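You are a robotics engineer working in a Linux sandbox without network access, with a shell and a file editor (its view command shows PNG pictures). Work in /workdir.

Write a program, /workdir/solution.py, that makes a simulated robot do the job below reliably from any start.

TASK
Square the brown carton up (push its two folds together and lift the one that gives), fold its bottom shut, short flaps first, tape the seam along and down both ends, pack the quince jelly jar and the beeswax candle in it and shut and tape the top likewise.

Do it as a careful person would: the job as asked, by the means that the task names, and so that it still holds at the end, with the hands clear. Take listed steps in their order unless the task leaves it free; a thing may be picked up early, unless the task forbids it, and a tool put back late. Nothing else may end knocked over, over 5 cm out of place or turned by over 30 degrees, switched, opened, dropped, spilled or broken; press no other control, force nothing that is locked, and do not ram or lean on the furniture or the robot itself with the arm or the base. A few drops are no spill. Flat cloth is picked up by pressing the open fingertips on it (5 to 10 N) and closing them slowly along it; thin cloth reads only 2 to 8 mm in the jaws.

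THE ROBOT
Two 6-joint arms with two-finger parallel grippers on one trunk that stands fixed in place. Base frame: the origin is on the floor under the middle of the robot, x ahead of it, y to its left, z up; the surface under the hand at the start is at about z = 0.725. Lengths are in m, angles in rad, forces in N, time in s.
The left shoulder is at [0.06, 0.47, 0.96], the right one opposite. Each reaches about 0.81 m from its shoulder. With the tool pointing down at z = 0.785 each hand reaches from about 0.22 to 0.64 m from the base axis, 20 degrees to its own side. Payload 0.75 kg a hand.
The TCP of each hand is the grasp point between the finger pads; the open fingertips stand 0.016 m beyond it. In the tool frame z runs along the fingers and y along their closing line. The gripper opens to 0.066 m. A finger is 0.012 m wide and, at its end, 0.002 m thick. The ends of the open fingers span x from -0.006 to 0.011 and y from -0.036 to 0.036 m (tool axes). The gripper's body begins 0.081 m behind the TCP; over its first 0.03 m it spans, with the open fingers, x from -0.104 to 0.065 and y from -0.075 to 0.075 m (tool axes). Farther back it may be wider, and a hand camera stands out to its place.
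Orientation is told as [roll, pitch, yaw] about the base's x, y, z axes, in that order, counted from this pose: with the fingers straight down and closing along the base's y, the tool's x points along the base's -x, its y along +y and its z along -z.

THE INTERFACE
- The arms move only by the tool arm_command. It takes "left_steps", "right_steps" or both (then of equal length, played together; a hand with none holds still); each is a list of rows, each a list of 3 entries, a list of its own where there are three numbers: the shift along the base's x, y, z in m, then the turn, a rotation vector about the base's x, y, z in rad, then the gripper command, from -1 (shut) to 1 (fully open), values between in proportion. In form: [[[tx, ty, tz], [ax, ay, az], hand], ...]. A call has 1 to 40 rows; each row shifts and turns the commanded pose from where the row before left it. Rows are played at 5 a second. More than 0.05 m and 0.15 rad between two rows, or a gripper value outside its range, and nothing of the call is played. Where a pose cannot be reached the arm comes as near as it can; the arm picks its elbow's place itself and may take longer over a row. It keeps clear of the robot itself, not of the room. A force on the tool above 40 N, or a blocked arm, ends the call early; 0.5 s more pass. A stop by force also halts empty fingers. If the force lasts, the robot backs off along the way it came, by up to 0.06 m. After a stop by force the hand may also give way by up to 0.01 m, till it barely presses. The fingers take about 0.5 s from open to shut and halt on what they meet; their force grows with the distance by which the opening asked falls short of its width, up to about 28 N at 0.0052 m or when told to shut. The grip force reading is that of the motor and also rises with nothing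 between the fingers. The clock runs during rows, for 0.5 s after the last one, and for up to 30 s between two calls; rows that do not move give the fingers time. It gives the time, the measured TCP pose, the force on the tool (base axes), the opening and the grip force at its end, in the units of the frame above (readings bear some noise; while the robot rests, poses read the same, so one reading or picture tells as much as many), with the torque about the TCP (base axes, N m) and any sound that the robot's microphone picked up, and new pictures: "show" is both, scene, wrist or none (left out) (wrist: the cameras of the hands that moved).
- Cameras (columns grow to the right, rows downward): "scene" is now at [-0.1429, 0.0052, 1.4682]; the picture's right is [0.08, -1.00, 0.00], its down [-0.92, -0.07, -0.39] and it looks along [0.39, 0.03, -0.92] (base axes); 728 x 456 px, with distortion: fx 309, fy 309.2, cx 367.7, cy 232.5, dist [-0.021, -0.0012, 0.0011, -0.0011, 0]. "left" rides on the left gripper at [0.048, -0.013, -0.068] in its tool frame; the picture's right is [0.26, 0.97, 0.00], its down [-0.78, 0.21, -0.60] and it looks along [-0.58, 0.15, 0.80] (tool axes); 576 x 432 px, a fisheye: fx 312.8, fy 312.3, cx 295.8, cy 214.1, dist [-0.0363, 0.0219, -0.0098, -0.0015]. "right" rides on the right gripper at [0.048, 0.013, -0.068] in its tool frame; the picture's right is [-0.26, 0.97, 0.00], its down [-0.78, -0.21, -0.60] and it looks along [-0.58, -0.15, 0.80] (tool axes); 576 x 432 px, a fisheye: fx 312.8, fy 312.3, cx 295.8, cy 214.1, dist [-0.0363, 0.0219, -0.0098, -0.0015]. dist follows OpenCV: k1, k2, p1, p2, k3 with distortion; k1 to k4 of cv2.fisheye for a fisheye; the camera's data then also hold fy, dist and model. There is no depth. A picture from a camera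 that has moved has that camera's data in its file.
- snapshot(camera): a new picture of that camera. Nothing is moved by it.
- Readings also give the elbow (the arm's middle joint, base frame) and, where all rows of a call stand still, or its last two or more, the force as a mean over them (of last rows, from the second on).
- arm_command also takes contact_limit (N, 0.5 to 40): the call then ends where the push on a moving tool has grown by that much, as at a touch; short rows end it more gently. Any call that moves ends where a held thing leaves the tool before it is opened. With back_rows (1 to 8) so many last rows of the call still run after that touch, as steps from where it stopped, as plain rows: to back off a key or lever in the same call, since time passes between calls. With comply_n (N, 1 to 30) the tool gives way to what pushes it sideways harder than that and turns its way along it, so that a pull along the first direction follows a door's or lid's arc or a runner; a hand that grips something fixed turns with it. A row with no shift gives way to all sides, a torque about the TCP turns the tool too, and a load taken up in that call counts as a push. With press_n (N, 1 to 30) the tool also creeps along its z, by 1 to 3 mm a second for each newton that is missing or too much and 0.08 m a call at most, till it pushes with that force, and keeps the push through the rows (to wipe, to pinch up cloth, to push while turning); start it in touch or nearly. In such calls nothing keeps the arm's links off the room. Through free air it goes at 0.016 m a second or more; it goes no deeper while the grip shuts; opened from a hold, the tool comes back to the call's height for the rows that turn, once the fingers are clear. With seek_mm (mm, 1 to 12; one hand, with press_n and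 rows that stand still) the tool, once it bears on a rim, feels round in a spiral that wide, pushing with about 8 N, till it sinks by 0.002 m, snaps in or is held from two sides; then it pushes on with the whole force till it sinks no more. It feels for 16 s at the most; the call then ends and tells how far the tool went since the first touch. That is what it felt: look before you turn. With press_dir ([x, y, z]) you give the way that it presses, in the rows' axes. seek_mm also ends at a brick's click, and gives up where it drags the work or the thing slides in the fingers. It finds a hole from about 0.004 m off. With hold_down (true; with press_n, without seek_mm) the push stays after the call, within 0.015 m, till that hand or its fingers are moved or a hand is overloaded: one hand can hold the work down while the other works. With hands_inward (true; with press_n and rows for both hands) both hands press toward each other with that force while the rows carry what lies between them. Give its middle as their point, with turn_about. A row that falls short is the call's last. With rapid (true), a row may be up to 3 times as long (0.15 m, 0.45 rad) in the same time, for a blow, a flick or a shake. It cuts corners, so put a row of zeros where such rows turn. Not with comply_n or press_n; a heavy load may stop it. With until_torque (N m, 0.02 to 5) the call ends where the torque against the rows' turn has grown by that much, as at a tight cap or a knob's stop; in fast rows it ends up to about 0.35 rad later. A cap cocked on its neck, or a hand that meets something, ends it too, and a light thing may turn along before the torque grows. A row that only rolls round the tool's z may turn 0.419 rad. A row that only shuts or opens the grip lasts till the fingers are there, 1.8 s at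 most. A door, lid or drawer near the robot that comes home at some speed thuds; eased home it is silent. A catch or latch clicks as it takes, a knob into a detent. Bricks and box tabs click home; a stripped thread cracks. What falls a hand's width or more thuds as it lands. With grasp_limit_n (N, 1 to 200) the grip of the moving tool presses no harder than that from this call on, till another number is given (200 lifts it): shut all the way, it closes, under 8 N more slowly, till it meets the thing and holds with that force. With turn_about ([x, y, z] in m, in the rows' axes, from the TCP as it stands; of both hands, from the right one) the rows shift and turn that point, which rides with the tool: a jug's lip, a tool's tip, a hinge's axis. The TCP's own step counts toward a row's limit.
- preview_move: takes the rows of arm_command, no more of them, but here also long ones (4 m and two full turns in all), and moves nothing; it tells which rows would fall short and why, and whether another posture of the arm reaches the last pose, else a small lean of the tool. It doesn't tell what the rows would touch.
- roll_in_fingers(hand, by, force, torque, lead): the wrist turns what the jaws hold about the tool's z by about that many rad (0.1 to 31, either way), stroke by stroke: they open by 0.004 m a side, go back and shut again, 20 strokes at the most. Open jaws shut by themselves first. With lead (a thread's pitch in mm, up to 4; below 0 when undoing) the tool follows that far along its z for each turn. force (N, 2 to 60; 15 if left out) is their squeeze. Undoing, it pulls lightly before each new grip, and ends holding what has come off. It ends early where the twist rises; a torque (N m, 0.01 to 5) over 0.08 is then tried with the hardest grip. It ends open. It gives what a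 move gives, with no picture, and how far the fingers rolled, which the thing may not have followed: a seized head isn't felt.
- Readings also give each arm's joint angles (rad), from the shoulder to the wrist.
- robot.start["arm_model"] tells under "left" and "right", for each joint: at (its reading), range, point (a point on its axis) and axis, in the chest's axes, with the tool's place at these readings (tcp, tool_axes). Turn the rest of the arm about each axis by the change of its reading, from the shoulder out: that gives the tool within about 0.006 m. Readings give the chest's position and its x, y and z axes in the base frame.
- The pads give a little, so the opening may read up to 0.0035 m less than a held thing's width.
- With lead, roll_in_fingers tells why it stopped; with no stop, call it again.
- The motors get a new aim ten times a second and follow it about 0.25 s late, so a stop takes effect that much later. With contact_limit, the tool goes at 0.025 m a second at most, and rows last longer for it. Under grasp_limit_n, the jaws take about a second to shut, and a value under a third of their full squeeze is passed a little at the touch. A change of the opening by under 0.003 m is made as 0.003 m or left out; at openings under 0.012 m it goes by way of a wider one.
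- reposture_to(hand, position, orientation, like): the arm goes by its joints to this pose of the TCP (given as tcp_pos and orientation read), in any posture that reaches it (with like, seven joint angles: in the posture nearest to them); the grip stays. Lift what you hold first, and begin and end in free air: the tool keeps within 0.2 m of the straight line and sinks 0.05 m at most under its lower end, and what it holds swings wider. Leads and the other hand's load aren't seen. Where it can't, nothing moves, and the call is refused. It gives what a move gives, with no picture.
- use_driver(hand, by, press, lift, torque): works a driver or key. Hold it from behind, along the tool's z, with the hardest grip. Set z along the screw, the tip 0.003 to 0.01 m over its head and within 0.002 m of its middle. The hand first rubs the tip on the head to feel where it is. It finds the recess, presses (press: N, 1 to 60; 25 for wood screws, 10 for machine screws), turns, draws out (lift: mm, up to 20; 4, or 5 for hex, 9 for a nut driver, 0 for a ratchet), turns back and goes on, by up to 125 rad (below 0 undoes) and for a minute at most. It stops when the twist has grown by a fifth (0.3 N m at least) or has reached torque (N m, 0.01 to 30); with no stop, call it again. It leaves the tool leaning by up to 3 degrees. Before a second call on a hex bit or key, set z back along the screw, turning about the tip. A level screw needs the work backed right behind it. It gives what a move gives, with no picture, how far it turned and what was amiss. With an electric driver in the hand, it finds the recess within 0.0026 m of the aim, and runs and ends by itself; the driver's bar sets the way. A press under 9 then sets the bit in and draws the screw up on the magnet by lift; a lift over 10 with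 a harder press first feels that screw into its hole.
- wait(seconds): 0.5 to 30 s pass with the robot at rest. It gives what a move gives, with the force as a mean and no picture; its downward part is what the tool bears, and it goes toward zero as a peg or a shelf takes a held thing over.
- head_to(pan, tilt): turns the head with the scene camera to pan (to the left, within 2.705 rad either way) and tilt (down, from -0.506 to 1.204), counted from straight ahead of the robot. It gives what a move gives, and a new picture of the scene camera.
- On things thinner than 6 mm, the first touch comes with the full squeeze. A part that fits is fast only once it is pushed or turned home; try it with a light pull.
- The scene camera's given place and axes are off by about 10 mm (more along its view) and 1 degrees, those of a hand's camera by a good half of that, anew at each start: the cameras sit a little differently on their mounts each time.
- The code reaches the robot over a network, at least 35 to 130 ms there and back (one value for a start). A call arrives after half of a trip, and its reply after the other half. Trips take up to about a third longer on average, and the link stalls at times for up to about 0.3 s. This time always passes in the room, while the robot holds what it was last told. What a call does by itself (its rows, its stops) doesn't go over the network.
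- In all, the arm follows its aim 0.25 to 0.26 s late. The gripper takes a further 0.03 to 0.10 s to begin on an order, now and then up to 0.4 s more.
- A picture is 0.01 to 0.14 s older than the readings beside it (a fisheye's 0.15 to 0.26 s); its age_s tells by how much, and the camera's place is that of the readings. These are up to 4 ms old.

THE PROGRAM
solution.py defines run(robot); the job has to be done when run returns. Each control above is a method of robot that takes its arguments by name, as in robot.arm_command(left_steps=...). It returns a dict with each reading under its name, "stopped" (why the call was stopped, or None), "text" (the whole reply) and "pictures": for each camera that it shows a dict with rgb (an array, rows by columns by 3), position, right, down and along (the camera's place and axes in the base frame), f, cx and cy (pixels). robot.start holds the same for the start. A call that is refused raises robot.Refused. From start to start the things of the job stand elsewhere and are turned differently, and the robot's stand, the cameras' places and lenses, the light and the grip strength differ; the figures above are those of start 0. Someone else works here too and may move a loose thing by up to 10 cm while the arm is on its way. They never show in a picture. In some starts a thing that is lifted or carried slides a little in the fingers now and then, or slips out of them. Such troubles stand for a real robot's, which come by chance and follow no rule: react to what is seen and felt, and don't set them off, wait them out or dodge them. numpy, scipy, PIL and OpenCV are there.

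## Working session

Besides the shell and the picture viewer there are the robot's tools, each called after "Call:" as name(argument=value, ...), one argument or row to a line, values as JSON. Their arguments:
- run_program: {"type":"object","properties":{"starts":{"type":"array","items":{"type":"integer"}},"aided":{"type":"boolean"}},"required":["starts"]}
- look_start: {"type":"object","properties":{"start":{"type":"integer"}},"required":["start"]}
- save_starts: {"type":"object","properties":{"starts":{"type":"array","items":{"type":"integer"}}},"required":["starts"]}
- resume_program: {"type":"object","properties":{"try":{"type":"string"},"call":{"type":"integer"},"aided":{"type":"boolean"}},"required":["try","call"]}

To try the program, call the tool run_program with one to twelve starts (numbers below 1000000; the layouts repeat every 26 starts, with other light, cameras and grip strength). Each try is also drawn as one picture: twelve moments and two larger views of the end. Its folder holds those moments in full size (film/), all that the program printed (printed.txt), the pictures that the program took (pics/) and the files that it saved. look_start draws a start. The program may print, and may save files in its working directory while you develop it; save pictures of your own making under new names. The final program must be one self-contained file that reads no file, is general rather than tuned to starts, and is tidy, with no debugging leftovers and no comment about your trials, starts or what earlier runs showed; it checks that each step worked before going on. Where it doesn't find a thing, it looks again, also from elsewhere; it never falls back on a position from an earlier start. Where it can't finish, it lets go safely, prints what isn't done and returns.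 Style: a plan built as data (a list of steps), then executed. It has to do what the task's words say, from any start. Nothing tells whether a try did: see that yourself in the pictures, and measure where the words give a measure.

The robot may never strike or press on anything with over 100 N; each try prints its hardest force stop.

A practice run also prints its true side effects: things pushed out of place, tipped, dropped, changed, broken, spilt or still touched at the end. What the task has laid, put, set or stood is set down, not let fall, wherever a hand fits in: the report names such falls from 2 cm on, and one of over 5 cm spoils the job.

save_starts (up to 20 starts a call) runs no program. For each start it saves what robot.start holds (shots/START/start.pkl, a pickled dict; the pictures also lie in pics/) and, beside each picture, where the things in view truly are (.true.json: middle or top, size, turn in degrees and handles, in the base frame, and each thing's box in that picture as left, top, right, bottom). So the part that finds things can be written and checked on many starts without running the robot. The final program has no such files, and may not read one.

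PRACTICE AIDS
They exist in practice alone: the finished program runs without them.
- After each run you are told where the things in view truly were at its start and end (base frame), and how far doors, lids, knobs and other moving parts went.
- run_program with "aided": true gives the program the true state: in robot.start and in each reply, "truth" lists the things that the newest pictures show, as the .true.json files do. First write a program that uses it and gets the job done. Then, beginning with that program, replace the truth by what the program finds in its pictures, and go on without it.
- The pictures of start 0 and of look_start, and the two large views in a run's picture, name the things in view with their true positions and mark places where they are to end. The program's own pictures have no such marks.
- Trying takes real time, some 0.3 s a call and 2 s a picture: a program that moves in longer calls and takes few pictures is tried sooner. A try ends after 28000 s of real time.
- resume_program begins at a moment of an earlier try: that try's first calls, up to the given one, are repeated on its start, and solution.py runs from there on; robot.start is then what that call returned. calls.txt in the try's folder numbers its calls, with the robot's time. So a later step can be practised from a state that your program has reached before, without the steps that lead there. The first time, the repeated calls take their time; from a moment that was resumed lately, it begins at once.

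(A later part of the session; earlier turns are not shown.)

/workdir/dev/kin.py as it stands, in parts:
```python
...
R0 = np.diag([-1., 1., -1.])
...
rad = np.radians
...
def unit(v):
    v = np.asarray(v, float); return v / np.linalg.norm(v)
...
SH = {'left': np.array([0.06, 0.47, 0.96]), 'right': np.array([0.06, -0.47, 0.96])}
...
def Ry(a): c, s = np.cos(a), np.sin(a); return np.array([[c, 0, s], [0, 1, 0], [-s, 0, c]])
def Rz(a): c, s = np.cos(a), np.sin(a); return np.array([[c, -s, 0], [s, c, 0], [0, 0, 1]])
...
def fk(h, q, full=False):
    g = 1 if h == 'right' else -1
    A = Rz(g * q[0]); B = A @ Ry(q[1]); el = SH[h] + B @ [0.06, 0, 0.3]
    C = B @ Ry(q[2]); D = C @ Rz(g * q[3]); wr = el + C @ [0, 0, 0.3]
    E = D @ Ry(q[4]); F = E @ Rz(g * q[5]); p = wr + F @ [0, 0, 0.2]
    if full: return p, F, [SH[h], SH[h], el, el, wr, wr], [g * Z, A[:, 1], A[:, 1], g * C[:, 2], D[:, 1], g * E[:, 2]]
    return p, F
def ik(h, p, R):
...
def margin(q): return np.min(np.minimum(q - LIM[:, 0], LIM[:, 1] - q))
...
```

View /workdir/runs/038_start1/film.png

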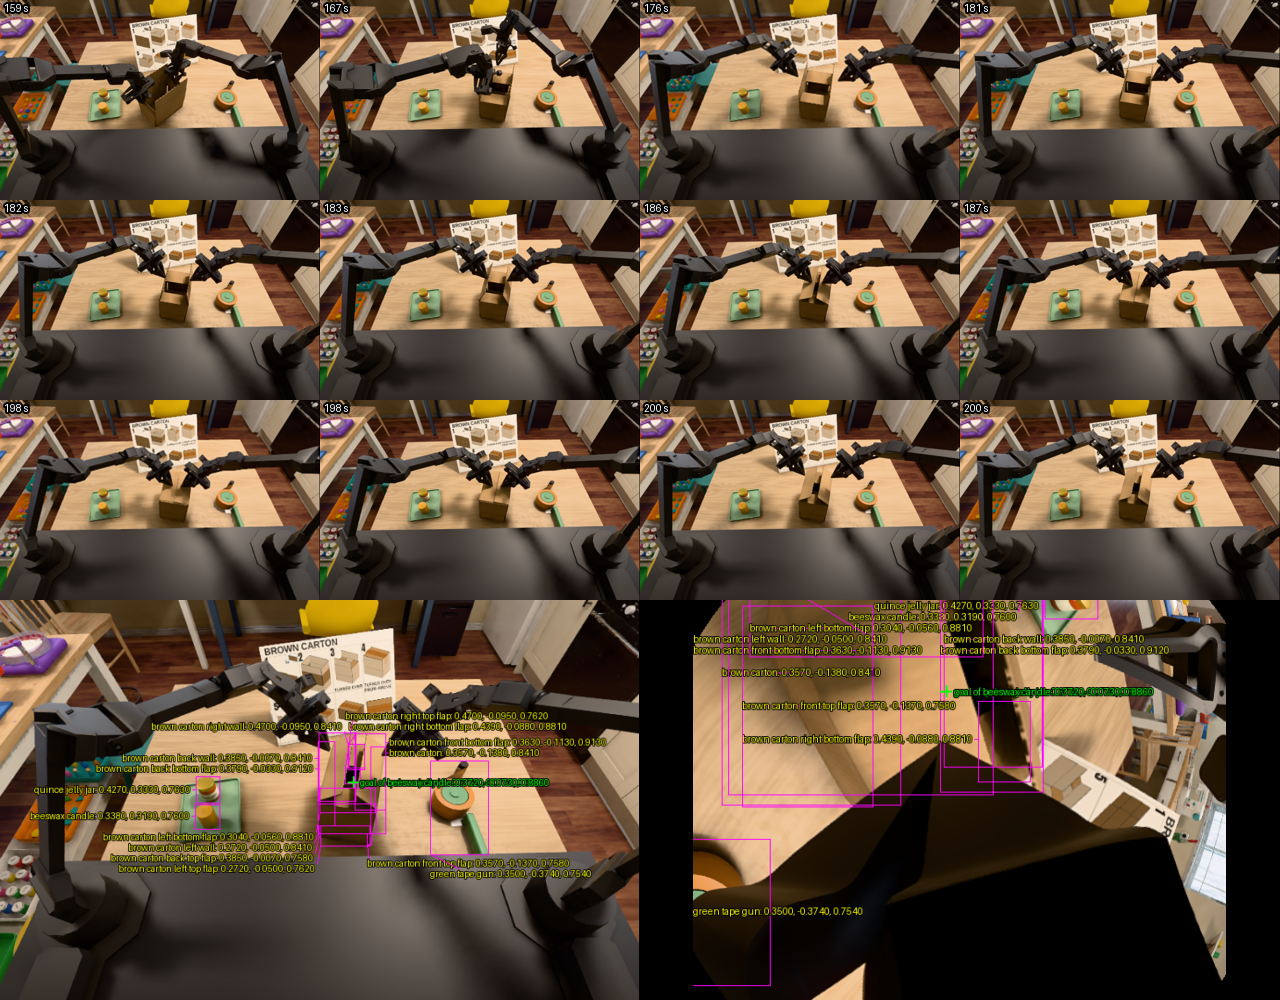

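```bash
cd /workdir; cat dev/gun.py dev/bot.py; cat runs/029_start1/solution.py | tail -80; ls runs/038_start1 runs/038_start1/pics runs/038_start1/film
```

```text
def rel(b, c='right'):
    b.snap(c, False)
    g = b.T['green tape gun']; p, R = b.pose('right')
    gx = unit(np.array(g['centre']) - g['handles'][0])
    print('      in tool: handle', (np.array(g['handles'][0]) - p) @ R, 'dir', gx @ R, 'tilt', g['tilt'], 'T', b.last['right_ft_torque'], [t for n, t in b.now.items() if 'tape' in n and 'gun' not in n])
    
PSI = rad(42)
def gunpose(roller, s, lam):
    gx = -np.cos(lam) * Z - np.sin(lam) * s; gz = np.cross(Z, s); G = np.column_stack([gx, np.cross(gz, gx), gz])
    return roller + G @ [-.234, .035, -0.003], G @ Ry(-PSI) @ R0
def getgun(b):
    g = b.T['green tape gun']; A = Rz(rad(g['yaw'])); hp = np.array(g['handles'][0]) + A @ [0.012, 0, 0]
    R = A @ R0
    b.free(n=1, right=(hp + 0.15 * Z, R, 0.6))
    b.free(right=(hp + 0.05 * Z, R), v=0.015)
    b.free(right=(hp - 0.007 * Z, R), v=0.015)
    b.hand('right', -1, 8, grasp_limit_n=12)
    piv = hp + A @ [0.232, 0, -0.029]; p0 = b.aim['right'][0]
    def at(a, t): return piv + A @ Ry(rad(a)) @ A.T @ (p0 - piv), A @ Ry(rad(t)) @ R0
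    b.path(right=[at(x, 0) for x in np.linspace(5, 45, 9)], v=0.015)
    b.hand('right', -1, 5, grasp_limit_n=200)
    b.path(right=[at(x, x - 45) for x in np.linspace(50, 65, 4)], v=0.015)
    b.shift('right', 0.07 * Z, v=0.01); rel(b)
def inhand(b):
    """gun frame (roller centre, axes) in the tool frame, from the truth"""
    b.snap('right', False); g = b.T['green tape gun']; p, R = b.pose('right')
    h = (np.array(g['handles'][0]) - p) @ R; d = unit(np.array(g['centre']) - g['handles'][0]) @ R
    gx = unit([d[0], 0, d[2]]); G = np.column_stack([gx, Y, np.cross(gx, Y)])
    b.G = h + G @ [.234, -.035, 0], G
def gpose(b, roller, s, lam):
    gx = -np.cos(lam) * Z - np.sin(lam) * s; gz = np.cross(Z, s); G = np.column_stack([gx, np.cross(gz, gx), gz])
    R = G @ b.G[1].T
    return roller - R @ b.G[0], R
def roller(b):
    p, R = b.pose('right'); return p + R @ b.G[0]
np.set_printoptions(precision=3, suppress=True, linewidth=200)
HANDS = ('left', 'right')
TABLE = 0.725
def lookat(hand, campos, target, y):
    cp = np.array([0.048, 0.013 if hand == 'right' else -0.013, -0.068])
    al = unit([-0.58, -0.15 if hand == 'right' else 0.15, 0.80])
    A = frame(al, [0, 1, 0]); B = frame(np.array(target) - campos, y)
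    R = B @ A.T
    return np.array(campos) - R @ cp, R
class Bot:
    def __init__(s, robot):
        s.r = robot; s.last = robot.start; s.T = {}
        s.aim = {h: s.pose(h) for h in HANDS}
        s.grip = {h: float(np.clip(s.last[h + '_opening'] / 0.033 - 1, -1, 1)) for h in HANDS}
        for h in HANDS:
            if s.last[h + '_grasp_force'] > 5: s.grip[h] = -1
        s.note(robot.start)
    def note(s, r):
        if 'left_tcp_pos' in r: s.last = r
        if r.get('truth'):
            s.now = {t['name'].replace('brown carton ', ''): t for t in r['truth']}; s.T.update(s.now)
        return r
    def pose(s, h): return np.array(s.last[h + '_tcp_pos']), rpy2R(s.last[h + '_orientation'])
    def sync(s, *hs):
        for h in hs: s.aim[h] = s.pose(h)
    def show(s, tag, h):
        L = s.last; p, R = s.pose(h); cp, cR = s.aim[h]
        snd = [l for l in L['text'].split('\n') if 'sound' in l.lower()]
        print(tag, h[0], 't', L['clock'], 'p', p, 'e', np.round((p - cp) * 1000), np.round(np.degrees(rvec(R @ cR.T)), 1), 'F', L[h + '_ft_force'], 'op', L[h + '_opening'], L['stopped'] or '', *snd)
    def path(s, v=0.03, w=0.12, tag='', quiet=False, **kw):
        ways = {h: kw.pop(h) for h in HANDS if h in kw}
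        rows = {h: [] for h in ways}
        for k in range(len(next(iter(ways.values())))):
            n = 1; d = {}
            for h, way in ways.items():
                t = way[k]
                if len(t) > 2: s.grip[h] = float(t[2])
                dp = np.array(t[0]) - s.aim[h][0]; dr = rvec(t[1] @ s.aim[h][1].T)
                n = max(n, int(np.ceil(np.linalg.norm(dp) / v - 1e-6)), int(np.ceil(np.linalg.norm(dr) / w - 1e-6)))
                d[h] = dp, dr; s.aim[h] = np.array(t[0], float), t[1]
            for h, (dp, dr) in d.items(): rows[h] += [[(dp / n).tolist(), (dr / n).tolist(), s.grip[h]]] * n
        N = len(next(iter(rows.values()))); show = kw.pop('show', None)
        for i in range(0, N, 40):
            a = {h + '_steps': r[i:i + 40] for h, r in rows.items()}
            if show and i + 40 >= N: a['show'] = show
            s.note(s.r.arm_command(**a, **kw))
            for l in s.last['text'].split('\n'):
                if 'out of reach' in l: print('   !!!', l); s.last['stopped'] = s.last['stopped'] or 'reach'
            if s.last['stopped']: break
        if not quiet:
            for h in ways: s.show(tag, h)
        if s.last['stopped']: s.sync(*ways)
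        return s.last
    def go(s, **kw):
        for h in HANDS:
            if h in kw: kw[h] = [kw[h]]
        return s.path(**kw)
    def free(s, n=2, **kw):
        hs = [h for h in HANDS if h in kw]; tag = kw.pop('tag', 'free')
        for i in range(n):
            s.sync(*hs); s.go(quiet=True, **kw)
        for h in hs: s.show(tag, h)
    def shift(s, h, d, **kw): return s.go(**{h: (s.aim[h][0] + d, s.aim[h][1])}, **kw)
    def hand(s, h, g, n=3, **kw):
        s.grip[h] = g; s.note(s.r.arm_command(**{h + '_steps': [[[0, 0, 0], [0, 0, 0], g]] * n}, **kw)); s.show('grip', h)
    def wait(s, t=0.5): return s.note(s.r.wait(seconds=t))
    def snap(s, c='scene', say=True):
        r = s.note(s.r.snapshot(camera=c))
        if say and r.get('truth'): s.state()
        return r['pictures'][c]
    def state(s):
        T = s.now; g = lambda n: ('%.0f' % (T[n]['now'] + 0.01)) if n in T else '?'
        w = [T[n]['now'] for n in ('left wall', 'right wall') if n in T] + [180 - T[n]['now'] for n in ('back wall',) if n in T]
        o = ['wall', '%.0f' % w[0] if w else '?']
        for e in ('bottom', 'top'): o += [e[0] + '[' + ' '.join(g(f'{k} {e} flap') for k in ('left', 'right', 'front', 'back')) + ']']
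        for n, t in T.items():
            if n == 'brown carton' or (n == 'green tape gun' and getattr(s, 'gun', 0)): o.append(f"{n[-3:]} {t['centre']} y{t['yaw']} t{t['tilt']}")
            elif 'tape' in n and 'gun' not in n: o.append(str(t))
        print('   TRUE', *o)
    def best_q(s, h, p, R, ref=None):
        ref = joints(s.last, h) if ref is None else ref
        qs = [q + [0, 0, 0, a, 0, c] for q in ik(h, p, R) for a in (0,) for c in (0,)]
        qs = [q for q in qs if margin(q) > 0.02]
        return min(qs, key=lambda q: np.abs(q - ref).sum())
    def post(s, h, p, R, branch=1):
        q = ik(h, p, R)[0 if branch > 0 else 1]
        s.note(s.r.reposture_to(hand=h, position=p.tolist(), orientation=R2rpy(R).tolist(), like=np.insert(q, 2, 0).tolist()))
        s.aim[h] = p, R; s.show('post', h); print('   q', np.degrees(joints(s.last, h)).round(), np.degrees(q).round())
    def travel(s, v=0.04, w=0.13, **kw):
        ways = {}
        for h in HANDS:
            if h in kw:
                t = kw.pop(h); q0 = joints(s.last, h); q1 = s.best_q(h, t[0], t[1]); s.sync(h)
                if len(t) > 2: s.grip[h] = t[2]
                ways[h] = q0, q1
        n = max(int(np.ceil(np.abs(q1 - q0).max() / 0.09)) for q0, q1 in ways.values()) + 1
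        r = s.path(v=v, w=w, **{h: [fk(h, q0 + (q1 - q0) * k / n) for k in range(1, n + 1)] for h, (q0, q1) in ways.items()}, **kw)
        for h, (q0, q1) in ways.items(): print('   q', np.degrees(joints(s.last, h)).round(), np.degrees(q1).round())
        return r
def gunpose(roller, s, lam):
    gx = -np.cos(lam) * Z - np.sin(lam) * s; gz = np.cross(Z, s); G = np.column_stack([gx, np.cross(gz, gx), gz])
    return roller + G @ [-.19, .035, 0], G @ R0
    
def lean(b, h, pose, F):
    """aim that makes the hand at pose push with F"""
    J = jac(h, joints(b.last, h)); d = J @ (J.T @ np.r_[F, 0, 0, 0] / KP)
    return pose[0] + d[:3], rot(d[3:]) @ pose[1]
    g = 1 if h == 'left' else -1
    d = rot(-ex * r) @ -Z
    z = g * ex * np.sin(t) + d * np.cos(t); x = d * np.sin(t) - g * ex * np.cos(t)
    return c - g * (half + .005) * ex - .016 * z, np.column_stack([x, np.cross(z, x), z])
def leanq(h, pose, F, ref):
    q = min(ik(h, *pose[:2]), key=lambda q: np.abs(q - ref).sum())
    J = jac(h, q); d = J @ (J.T @ np.r_[F, 0, 0, 0] / KP)
    return pose[0] + d[:3], rot(d[3:]) @ pose[1]
def quarter(b, r0, r1, goal, gyaw, F=9, up=.0):
    b.snap(); c, C, th = cpose(b); ex = unit(C[:, 0] * [1, 1, 0]); print(c, ex)
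    if ex[1] > 0: ex = -ex
    yaw = np.arctan2(ex[1], ex[0])
    for h in HANDS:
        if joints(b.last, h)[4] > 0:
            b.shift(h, (.98 - b.pose(h)[0][2]) * Z, quiet=True); b.post(h, *sq(h, np.r_[c[:2], .98], ex, 0, half=.15), -1)
    b.go(**{h: (*sq(h, c + .12 * Z, ex, r0, half=.14), 1) for h in HANDS}, quiet=True)
    b.free(**{h: sq(h, c, ex, r0, half=.125) for h in HANDS})
    sg = {'left': 1, 'right': -1}
    def held(h, c, yaw, r, F=F):
        e = Rz(yaw) @ X; return leanq(h, sq(h, c, e, r), sg[h] * F * e, joints(b.last, h))
    b.go(**{h: held(h, c, yaw, r0) for h in HANDS}, v=.006, tag='squeeze'); b.snap()
    hi = .725 + .16
    b.go(**{h: held(h, np.r_[c[:2], hi], yaw, r0) for h in HANDS}, v=.012, tag='lift'); b.snap()
    b.path(**{h: [held(h, np.r_[c[:2] + (goal[:2] - c[:2]) * k, hi], yaw + (gyaw - yaw) * k, r0 + (r1 - r0) * k) for k in np.linspace(.1, 1, 10)] for h in HANDS}, v=.012, w=.06, tag='turn'); b.snap(); print(*cpose(b))
    b.go(**{h: held(h, goal - .004 * Z, gyaw, r1) for h in HANDS}, v=.008, tag='down'); b.snap(); print(*cpose(b))
    e = Rz(gyaw) @ X
    b.go(**{h: sq(h, goal, e, r1, half=.135) for h in HANDS}, v=.008, tag='off'); b.snap()
    b.go(**{h: sq(h, goal + .12 * Z, e, r1 / 2, half=.16) for h in HANDS}, quiet=True)
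def pinchpose(h, c, C, th, turn, back=0., depth=.088, low=.01, t=rad(42)):
    """hand on a short flap at the -C[:,1] end of the tube; turn: about ex, carrying the far end down"""
    ex, ey, ez = C.T; g = -1 if h == 'left' else 1
    z = ey * np.sin(t) - ez * np.cos(t); R = frame(z, -ex)
    p = (g * .1018 - low / np.tan(th)) * ex - depth * ey - low * ez - back * z
    A = rot(-ex * turn)
    return c + A @ p, A @ R
def standup(b, goal, gyaw, flip=1):
    b.snap(); c, C, th = cpose(b)
    if flip < 0: C = np.column_stack([-C[:, 0] if C[1, 0] > 0 else C[:, 0], -C[:, 1], Z])
    print(c, C[:, 0])
    b.go(**{h: (*pinchpose(h, c + .05 * Z, C, th, 0, .07), 1) for h in HANDS}, quiet=True)
    b.free(**{h: pinchpose(h, c, C, th, 0, .05) for h in HANDS})
    b.free(**{h: pinchpose(h, c, C, th, 0) for h in HANDS}, v=.015)
    b.go(**{h: (*b.aim[h], -1) for h in HANDS}, quiet=True); b.wait(1); [b.show('pinch', h) for h in HANDS]; b.snap()
    yaw = np.arctan2(C[1, 0], C[0, 0]); hi = .725 + .155
    b.go(**{h: pinchpose(h, c + .04 * Z, C, th, 0) for h in HANDS}, v=.012, tag='lift'); b.snap()
    def at(h, k):
        m = np.r_[c[:2] + (goal[:2] - c[:2]) * k, c[2] + .04 + (hi - c[2] - .04) * min(1, 2 * k)]
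        return pinchpose(h, m, Rz((gyaw - yaw) * k) @ C, th + (np.pi / 2 - th) * k, k * np.pi / 2)
    b.path(**{h: [at(h, k) for k in np.linspace(.1, 1, 10)] for h in HANDS}, v=.012, w=.06, tag='turn'); b.snap(); print(*cpose(b))
    C1 = Rz(gyaw - yaw) @ C
    b.go(**{h: pinchpose(h, goal - .003 * Z, C1, np.pi / 2, np.pi / 2) for h in HANDS}, v=.008, tag='down'); b.snap(); print(*cpose(b))
    b.go(**{h: (*b.aim[h], 0.3) for h in HANDS}, quiet=True); b.wait(.5); b.snap()
    b.go(**{h: pinchpose(h, goal + .03 * Z, C1, np.pi / 2, np.pi / 2, .06) for h in HANDS}, quiet=True); b.snap()
def run(robot):
    b = Bot(robot); b.snap(); c, C, th = cpose(b); ex, ey, ez = C.T
    S = {'left': -1, 'right': 1}
    b.go(**{h: (b.aim[h][0] + .08 * Z, b.aim[h][1]) for h in HANDS}, quiet=True)
    b.go(**{h: (c + S[h] * .09 * ex - .145 * ey + .16 * Z, R0) for h in HANDS}, quiet=True)
    b.free(**{h: (c + S[h] * .09 * ex - .145 * ey + .065 * Z, R0) for h in HANDS})
    b.free(n=1, **{h: (np.array([.43 - .127, c[1] - S[h] * .088, c[2] + .065]), R0) for h in HANDS}, v=.01)
    b.go(**{h: (b.aim[h][0] + [-.03, 0, .02], b.aim[h][1]) for h in HANDS}, quiet=True)
    standup(b, np.array([.39, -.02, .725 + .117]), rad(-90))


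import pickle as _pk
_run = run
class _Log:
    def __init__(s, r):
        s._r = r; s.start = r.start; s.Refused = r.Refused; s.log = [('start', {}, s._strip(r.start))]
    def _strip(s, r):
        r = dict(r); r['pictures'] = {c: {k: (v if k != 'rgb' else int(np.asarray(v, np.int64).sum())) for k, v in p.items()} for c, p in (r.get('pictures') or {}).items()}; return r
    def __getattr__(s, n):
        def f(**kw):
            r = getattr(s._r, n)(**kw); s.log.append((n, kw, s._strip(r))); return r
        return f
def run(robot):
    L = _Log(robot)
    try: _run(L)
    finally:
        if not getattr(robot, 'mock', False) is True: _pk.dump(L.log, open('log.pkl', 'wb'))
runs/038_start1:
calls.txt
film
film.png
log.pkl
pics
printed.txt
solution.py

runs/038_start1/film:
00_159s.png
01_167s.png
02_176s.png
03_181s.png
04_182s.png
05_183s.png
06_186s.png
07_187s.png
08_198s.png
09_198s.png
10_200s.png
11_200s.png

runs/038_start1/pics:
137_scene.json
137_scene.png
148_scene.json
148_scene.png
150_scene.json
150_scene.png
152_scene.json
152_scene.png
154_scene.json
154_scene.png
156_scene.json
156_scene.png
158_scene.json
158_scene.png
161_scene.json
161_scene.png
163_scene.json
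163_scene.png
```

```bash
cd /workdir; ls v | head -50; ls runs/00[3-9]*/pics runs/01[0-8]*/pics | grep -v json | tr '\n' ' '; cat shots/0/pics/000_scene.true.json | head -c 3000
```

```text
a.png
b.png
runs/003_start1/pics: 000_left.png 000_right.png 000_scene.png 001_scene.png 002_right.png 003_right.png 007_right.png 010_right.png 014_right.png 017_right.png 021_right.png 025_right.png 028_right.png 029_scene.png  runs/004_start1/pics: 000_left.png 000_right.png 000_scene.png 001_scene.png 011_scene.png 012_left.png 013_right.png 016_scene.png 018_scene.png 020_scene.png 022_scene.png 024_scene.png 026_scene.png 028_scene.png 030_scene.png 032_scene.png 034_scene.png 036_scene.png 038_scene.png  runs/005_start1/pics: 000_left.png 000_right.png 000_scene.png 005_left.png 010_left.png 013_left.png 014_right.png 019_left.png 024_left.png  runs/006_start1/pics: 000_left.png 000_right.png 000_scene.png 001_scene.png 006_right.png 010_right.png 013_right.png 015_right.png 017_right.png 020_right.png 023_right.png 024_scene.png  runs/008_start1/pics: 000_left.png 000_right.png 000_scene.png 001_scene.png 015_left.png 016_right.png 018_left.png 019_right.png 021_left.png 022_right.png 025_left.png 026_right.png 028_left.png 029_right.png 031_left.png 032_right.png 035_left.png 036_right.png 038_left.png 039_right.png 041_left.png 042_right.png 044_left.png 045_right.png 048_left.png 049_right.png 050_scene.png  runs/009_start1/pics: 013_right.png 015_right.png 017_right.png 020_right.png 022_right.png  runs/010_start1/pics: 006_right.png 012_right.png 014_right.png 016_right.png 019_right.png 021_right.png 023_right.png 026_right.png 028_right.png  runs/011_start1/pics: 021_left.png 023_left.png 024_right.png 027_left.png 029_left.png 032_left.png 034_left.png 035_right.png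 037_left.png 040_left.png 042_left.png 044_left.png 047_left.png 048_scene.png  runs/012_start1/pics: 006_right.png 013_right.png 016_right.png 018_right.png 020_right.png 023_right.png 025_right.png 027_right.png 030_right.png 033_right.png 035_right.png 036_scene.png  runs/013_start0/pics: 000_left.png 000_right.png 000_scene.png 001_scene.png 002_right.png 016_right.png 019_right.png 024_left.png 026_left.png 027_right.png 030_left.png 032_left.png 034_left.png 036_left.png 039_left.png 041_left.png 043_left.png 046_left.png 048_left.png 049_scene.png  runs/013_start5/pics: 000_left.png 000_right.png 000_scene.png 001_scene.png 002_right.png 016_right.png 019_right.png 024_left.png 026_left.png 027_right.png 029_left.png 031_left.png 034_left.png 036_left.png 038_left.png 041_left.png 043_left.png 045_left.png 048_left.png 049_scene.png  runs/014_start5/pics: 019_right.png 021_right.png 023_right.png 025_right.png 027_right.png 030_right.png 032_right.png 034_right.png 036_right.png 040_right.png 043_right.png 047_right.png  runs/015_start0/pics: 019_right.png 022_right.png  runs/016_start0/pics: 000_left.png 000_right.png 000_scene.png 001_scene.png 003_scene.png 011_scene.png 012_left.png 013_right.png 016_scene.png 018_scene.png 020_scene.png 022_scene.png 024_scene.png 026_scene.png 028_scene.png 030_scene.png 032_scene.png 034_scene.png 036_scene.png 038_scene.png  runs/017_start0/pics: 039_scene.png 040_right.png 041_left.png 043_scene.png 045_scene.png 047_scene.png 049_scene.png 051_scene.png 053_scene.png 055_scene.png 057_scene.png 059_scene.png 061_scene.png 062_right.png  runs/018_start0/pics: 000_left.png 000_right.png 000_scene.png 004_left.png 007_left.png 011_left.png {"time_s": 0.0, "things": [{"name": "brown carton", "centre": [0.354, 0.005, 0.727],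 "size": [0.2, 0.101, 0.004], "yaw": -75.0, "tilt": 0, "foot_top_z": [0.725, 0.728]}, {"name": "quince jelly jar", "centre": [0.427, 0.326, 0.763], "size": [0.05, 0.05, 0.066], "yaw": -84.0, "tilt": 0, "foot_top_z": [0.73, 0.796], "box": [257, 112, 282, 141]}, {"name": "brown carton inside", "top": [0.311, -0.007, 0.793], "size": [0.188, 0.118], "yaw": -75.0}, {"name": "beeswax candle", "centre": [0.337, 0.317, 0.76], "size": [0.046, 0.046, 0.061], "yaw": 6.0, "tilt": 0, "foot_top_z": [0.73, 0.791], "box": [254, 141, 279, 168]}, {"name": "brown carton left bottom flap", "centre": [0.268, 0.018, 0.733], "handles": [[0.249, -0.008, 0.734]], "moves": "turns", "axis": [0.25, -0.97, 0.03], "pivot": [0.3, 0.027, 0.733], "now": 0.0, "shut_open": [90.0, 0.0], "box": [351, 176, 402, 202]}, {"name": "brown carton front bottom flap", "centre": [0.273, -0.017, 0.727], "handles": [[0.241, 0.008, 0.727]], "moves": "turns", "axis": [-0.25, 0.97, 0.0], "pivot": [0.305, -0.008, 0.727], "now": 0.0, "shut_open": [90.0, 0.0], "box": [353, 178, 428, 203]}, {"name": "brown carton left wall", "centre": [0.345, 0.039, 0.733], "moves": "turns", "axis": [-0.97, -0.25, 0.0], "pivot": [0.362, -0.024, 0.733], "now": 2.0, "shut_open": [90.0, 0.0], "box": [344, 147, 397, 184]}, {"name": "brown carton back bottom flap", "centre": [0.306, -0.142, 0.735], "handles": [[0.29, -0.18, 0.735]], "moves": "turns", "axis": [0.25, -0.97, 0.0], "pivot": [0.338, -0.134, 0.735], "now": 0.0, "shut_open": [90.0, 0.0], "box": [399, 166, 477, 199]}, {"name": "brown carton left top flap", "centre": [0.423, 0.059, 0.733], "handles": [[0.447, 0.065, 0.733]], "moves": "turns", "axis": [-0.25, 0.97, -0.03], "pivot": [0.391, 0.05, 0.733], "now": 0.0, "shut_open": [90.0, 0.0], "box": [342, 129, 389, 155]}, {"name": "brown carton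 back wall", "centre": [0.387, -0.121, 0.735], "moves": "turns", "axis": [-0.97, -0.25, 0.0], "pivot": [0.412, -0.218, 0.733], "now": 178.0, "shut_open": [90.0, 0.0], "box": [390, 136, 470, 178]}, {"name": "brown carton front top flap", "centre": [0.435, 0.026, 0.727], "handles": [[0.459, 0.032, 0.727]], "moves": "turns", "axis": [0.25, -0.97, 0.0], "pivot": [0.403, 0.017, 0.727], "now": 0.0, "shut_open": [90.0, 0.0], "box": [343, 130, 391, 147]}, {"name": "gift tray", "centre": [0.382, 0.321, 0.732], "size": [0.17, 0.2, 0.014], "yaw": -84.0, "tilt": 0, "foot_top_z": [0.725, 0.739], "box": [236, 118, 304, 179]}, {"name": "brown carton back top flap", "centre": [0.468, -0.1, 0.735], "handles": [[0.492, -0.094, 0.735]], "moves": "turns", "axis": [-0.25, 0.97, 0.0], "pivot": [0.436, -0.108, 0.735], "now": 0.0, "shut_open": [90.0, 0.0], "box": [387, 118, 458, 145]}, {"name": "green tape gun", "centre": [0.383, -0.346, 0.754], "size": [0.307, 0.125, 0.058], "yaw": 7.0, "tilt": 0, "foot_top_z": [0.725, 0.783], "handles": [[0.293, -0.374, 0.754]], "box": [485, 107, 541, 212]}]}
```

```bash
cd /workdir; cat dev/mont.py; python3 dev/mont.py runs/003_start1/pics/0{07,10,14,17,21,25}_right.png -c 3 -s 1
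```

```text
import sys
from PIL import Image, ImageDraw
def mont(files, cols=3, scale=1.0, out='/workdir/v/a.png', crop=None, rot=False):
    ims=[Image.open(f).convert('RGB') for f in files]
    if rot: ims=[i.rotate(180) if 'scene' not in f else i for i,f in zip(ims,files)]
    if crop: ims=[i.crop(crop) for i in ims]
    ims=[i.resize((int(i.width*scale),int(i.height*scale)),Image.LANCZOS) for i in ims]
    w=max(i.width for i in ims); h=max(i.height for i in ims)
    W=Image.new('RGB',(w*min(cols,len(ims)),h*((len(ims)+cols-1)//cols)))
    for k,(i,f) in enumerate(zip(ims,files)):
        ImageDraw.Draw(i).text((3,3),f.split('/')[-1],fill=(0,255,255))
        W.paste(i,((k%cols)*w,(k//cols)*h))
    W.save(out)
if __name__=='__main__':
    import argparse
    a=argparse.ArgumentParser(); a.add_argument('files',nargs='+'); a.add_argument('-c',type=int,default=3); a.add_argument('-s',type=float,default=1); a.add_argument('-o',default='/workdir/v/a.png'); a.add_argument('-k'); a.add_argument('-r',action='store_true')
    a=a.parse_args(); mont(a.files,a.c,a.s,a.o,tuple(map(int,a.k.split(','))) if a.k else None,a.r)
```

View /workdir/v/a.png

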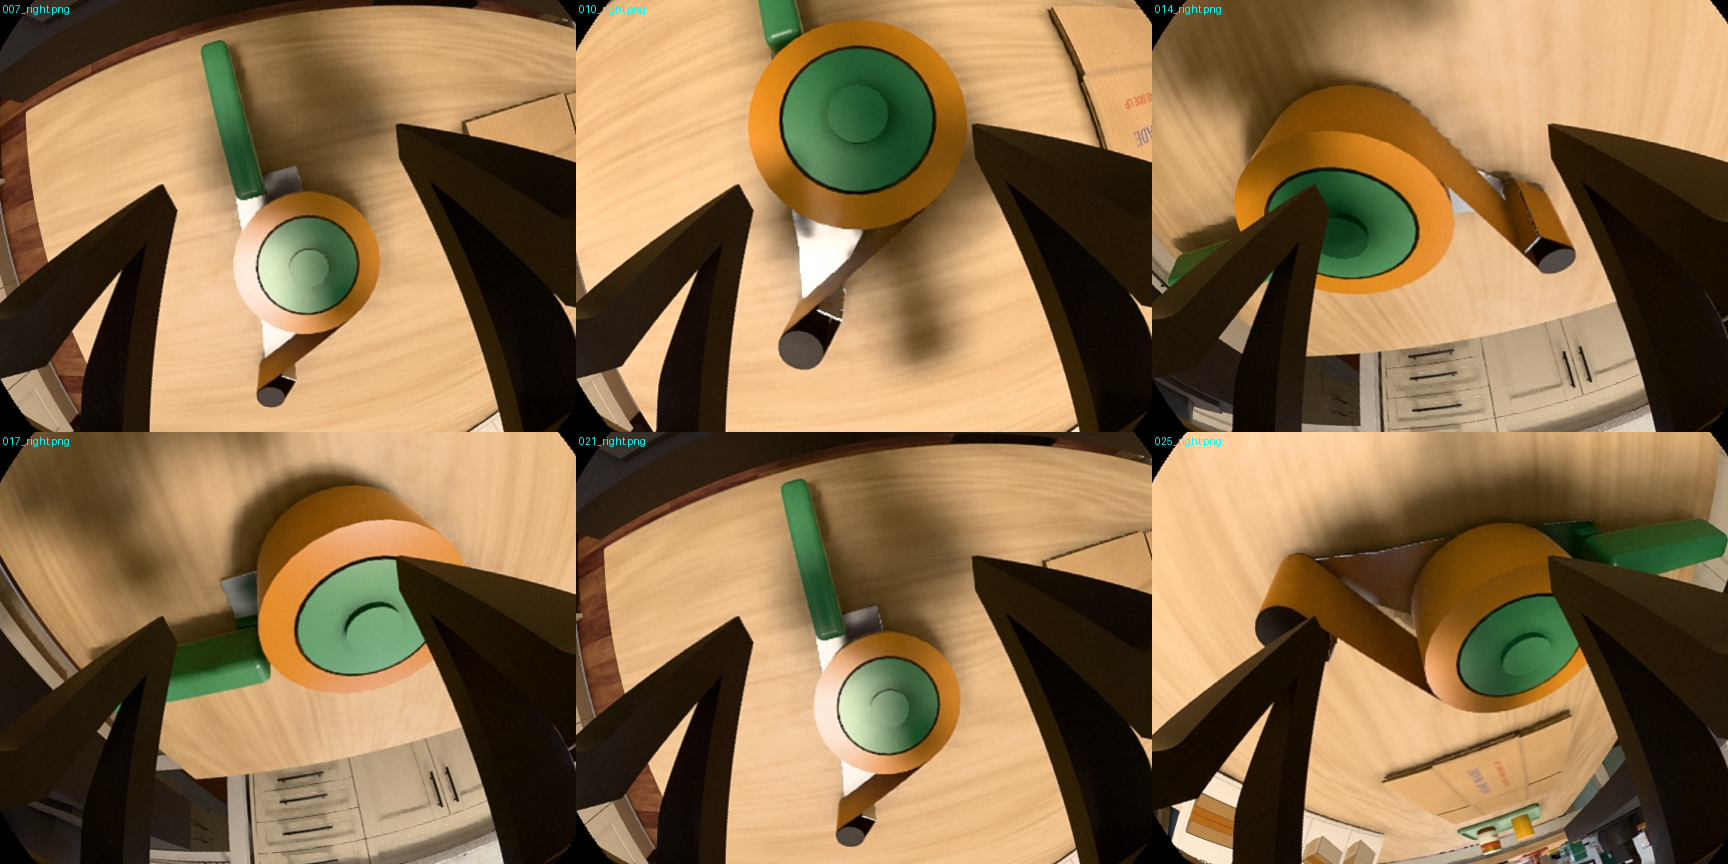

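```bash
cd /workdir/dev; cat > geo.py <<'EOF'
"""Point models of hands, arms and the gun, for designing poses."""
from kin import *
def boxpts(lo, hi, n=(3, 3, 3)):
    return np.array(np.meshgrid(*[np.linspace(a, b, k) for a, b, k in zip(lo, hi, n)])).reshape(3, -1).T
def hand_pts(op=0.):
    P = []
    for d in np.linspace(0, .09, 10):
        for s in (-1, 1):
            for x in (-.006 - d * .2, .006 + d * .2):
                P += [[x, s * op / 2, .016 - d], [x, s * min(op / 2 + .002 + d * .5, .075), .016 - d]]
    P = [np.array(P), boxpts([-.033, -.075, -.104], [.025, .075, -.079], (3, 9, 2)), boxpts([.035, -.025, -.094], [.065, .03, -.07], (2, 3, 2)),
         boxpts([-.125, -.045, -.149], [-.045, .045, -.104], (5, 5, 3))]
    a = np.linspace(0, 2 * np.pi, 10, endpoint=False)
    P += [np.c_[.036 * np.cos(a), .036 * np.sin(a), z + 0 * a] for z in np.linspace(-.11, -.23, 7)]
    return np.vstack(P)
def arm_pts(h, q, op=0.):
    p, F, pts, _ = fk(h, q, True); el, wr = pts[2], pts[4]
    d = unit(wr - el); u = unit(np.cross(d, Z + .01)); v = np.cross(d, u); a = np.linspace(0, 2 * np.pi, 8, endpoint=False)
    fore = np.vstack([el + (wr - el) * k + .036 * (np.outer(np.cos(a), u) + np.outer(np.sin(a), v)) for k in np.linspace(0, 1, 12)])
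    return np.vstack([p + hand_pts(op) @ F.T, fore])
def gun_pts():
    a = np.linspace(0, 2 * np.pi, 20, endpoint=False); P = []
    for z in (-.029, 0, .025):
        P += [np.c_[.012 * np.cos(a[::2]), .012 * np.sin(a[::2]), z + 0 * a[::2]], np.c_[-.11 + .055 * np.cos(a), .058 + .055 * np.sin(a), z + 0 * a], [[-.014, .026, z]]]
    P += [boxpts([-.295, .023, -.015], [-.174, .045, .015], (8, 2, 2)), [[-.174 * k, -.008 + .03 * k, -.029] for k in np.linspace(0, 1, 10)]]
    return np.vstack(P)
def dbox(P, c, A, half):
    d = np.abs((P - c) @ A) - half
    return (np.linalg.norm(np.maximum(d, 0), axis=1) + np.minimum(d.max(1), 0)).min()
def dboard(P): return dbox(P, np.array([-.1, 0, .733]), np.eye(3), np.array([.3, .7, .1]))
def dpts(P, Q):
    from scipy.spatial import cKDTree
    return cKDTree(P).query(Q)[0].min()
EOF
cat > t6.py <<'EOF'
from geo import *
np.set_printoptions(precision=3, suppress=True, linewidth=200)
GP = gun_pts()
def gunframe(s, lam):
    gx = -np.cos(lam) * Z - np.sin(lam) * s; gz = np.cross(Z, s); return np.column_stack([gx, np.cross(gz, gx), gz])
def ev(c, head, psi, gx, top, l0=-10, l1=55, verbose=False):
    s = Rz(rad(head)) @ X; c = np.r_[c, top]
    path = [(-.135, -.06, l0), (-.116, 0, l0), (-.1, .012, 5), (0, .012, 10), (.09, .012, 30), (.116, 0, l1), (.116, -.06, l1), (.12, -.06, 20), (.15, .05, 20)]
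    worst = 9; wb = 9; reach = 0; q5 = 9
    for a, z, lam in path:
        G = gunframe(s, rad(lam)); r = c + a * s + z * Z
        p, R = r + G @ [gx, .034, 0], G @ Ry(-rad(psi)) @ R0
        qs = ik('right', p, R)
        if not qs: return None
        q = qs[0]; worst = min(worst, margin(q)); q5 = min(q5, q[4]); reach = max(reach, np.linalg.norm(p - .2 * R[:, 2] - SH['right']))
        wb = min(wb, dboard(r + GP @ G.T), dboard(arm_pts('right', q)))
        if verbose: print(a, z, lam, p, np.degrees(q).round(), (p - .2 * R[:, 2]))
    return worst, wb, reach, q5
if __name__ == '__main__':
  for gx in (-.2,):
    for psi in (25, 45):
        for head in (135, 150, 165, 180):
            for c in [(.38, -.06), (.42, -.06), (.38, 0), (.42, 0), (.45, -.06)]:
                r = [ev(c, head, psi, gx, t) for t in (.894, .835)]
                print(gx, psi, head, c, *[np.array(x) if x else None for x in r])
EOF
python3 t6.py
```

```text
-0.2 25 135 (0.38, -0.06) [0.446 0.066 0.531 0.218] [0.404 0.008 0.521 0.086]
-0.2 25 135 (0.42, -0.06) [0.511 0.067 0.53  0.268] [0.409 0.008 0.519 0.149]
-0.2 25 135 (0.38, 0) [-0.043  0.066  0.59   0.229] [0.169 0.008 0.58  0.049]
-0.2 25 135 (0.42, 0) [0.148 0.067 0.588 0.261] [0.177 0.008 0.579 0.083]
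-0.2 25 135 (0.45, -0.06) [0.331 0.067 0.531 0.274] [0.407 0.008 0.52  0.152]
-0.2 25 150 (0.38, -0.06) [0.518 0.053 0.478 0.209] [0.654 0.004 0.455 0.078]
-0.2 25 150 (0.42, -0.06) [0.584 0.067 0.512 0.265] [0.658 0.008 0.491 0.157]
-0.2 25 150 (0.38, 0) [0.049 0.053 0.5   0.23 ] [-0.01   0.004  0.486  0.045]
-0.2 25 150 (0.42, 0) [0.363 0.067 0.533 0.265] [0.515 0.008 0.513 0.097]
-0.2 25 150 (0.45, -0.06) [0.471 0.067 0.538 0.277] [0.566 0.008 0.518 0.212]
-0.2 25 165 (0.38, -0.06) [0.189 0.046 0.542 0.147] [0.187 0.    0.523 0.196]
-0.2 25 165 (0.42, -0.06) [0.024 0.067 0.576 0.11 ] [-0.021  0.008  0.56   0.095]
-0.2 25 165 (0.38, 0) [0.243 0.046 0.565 0.156] [0.412 0.    0.547 0.239]
-0.2 25 165 (0.42, 0) [-0.046  0.067  0.598  0.075] [0.089 0.008 0.582 0.156]
-0.2 25 165 (0.45, -0.06) [0.187 0.067 0.603 0.058] [0.025 0.008 0.588 0.071]
-0.2 25 180 (0.38, -0.06) [0.194 0.039 0.604 0.235] [0.218 0.    0.591 0.261]
-0.2 25 180 (0.42, -0.06) None None
-0.2 25 180 (0.38, 0) None None
-0.2 25 180 (0.42, 0) None None
-0.2 25 180 (0.45, -0.06) None None
-0.2 45 135 (0.38, -0.06) [0.066 0.066 0.599 0.711] [0.073 0.019 0.586 0.566]
-0.2 45 135 (0.42, -0.06) [0.113 0.088 0.597 0.776] [0.178 0.039 0.584 0.605]
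-0.2 45 135 (0.38, 0) None None
-0.2 45 135 (0.42, 0) None None
-0.2 45 135 (0.45, -0.06) [0.03  0.098 0.598 0.833] [0.109 0.039 0.585 0.645]
-0.2 45 150 (0.38, -0.06) [0.085 0.053 0.537 0.736] [0.066 0.004 0.511 0.553]
-0.2 45 150 (0.42, -0.06) [0.201 0.073 0.57  0.681] [0.212 0.028 0.545 0.554]
-0.2 45 150 (0.38, 0) [-0.028  0.053  0.564  0.81 ] [-0.071  0.004  0.55   0.621]
-0.2 45 150 (0.42, 0) [0.079 0.073 0.592 0.776] [0.061 0.028 0.568 0.646]
-0.2 45 150 (0.45, -0.06) [0.134 0.09  0.595 0.649] [0.264 0.039 0.571 0.515]
-0.2 45 165 (0.38, -0.06) [0.009 0.046 0.594 0.496] [0.134 0.    0.571 0.341]
-0.2 45 165 (0.42, -0.06) None [-0.034  0.018  0.605  0.285]
-0.2 45 165 (0.38, 0) None [0.133 0.    0.596 0.412]
-0.2 45 165 (0.42, 0) None None
-0.2 45 165 (0.45, -0.06) None None
-0.2 45 180 (0.38, -0.06) None None
-0.2 45 180 (0.42, -0.06) None None
-0.2 45 180 (0.38, 0) None None
-0.2 45 180 (0.42, 0) None None
-0.2 45 180 (0.45, -0.06) None None
```

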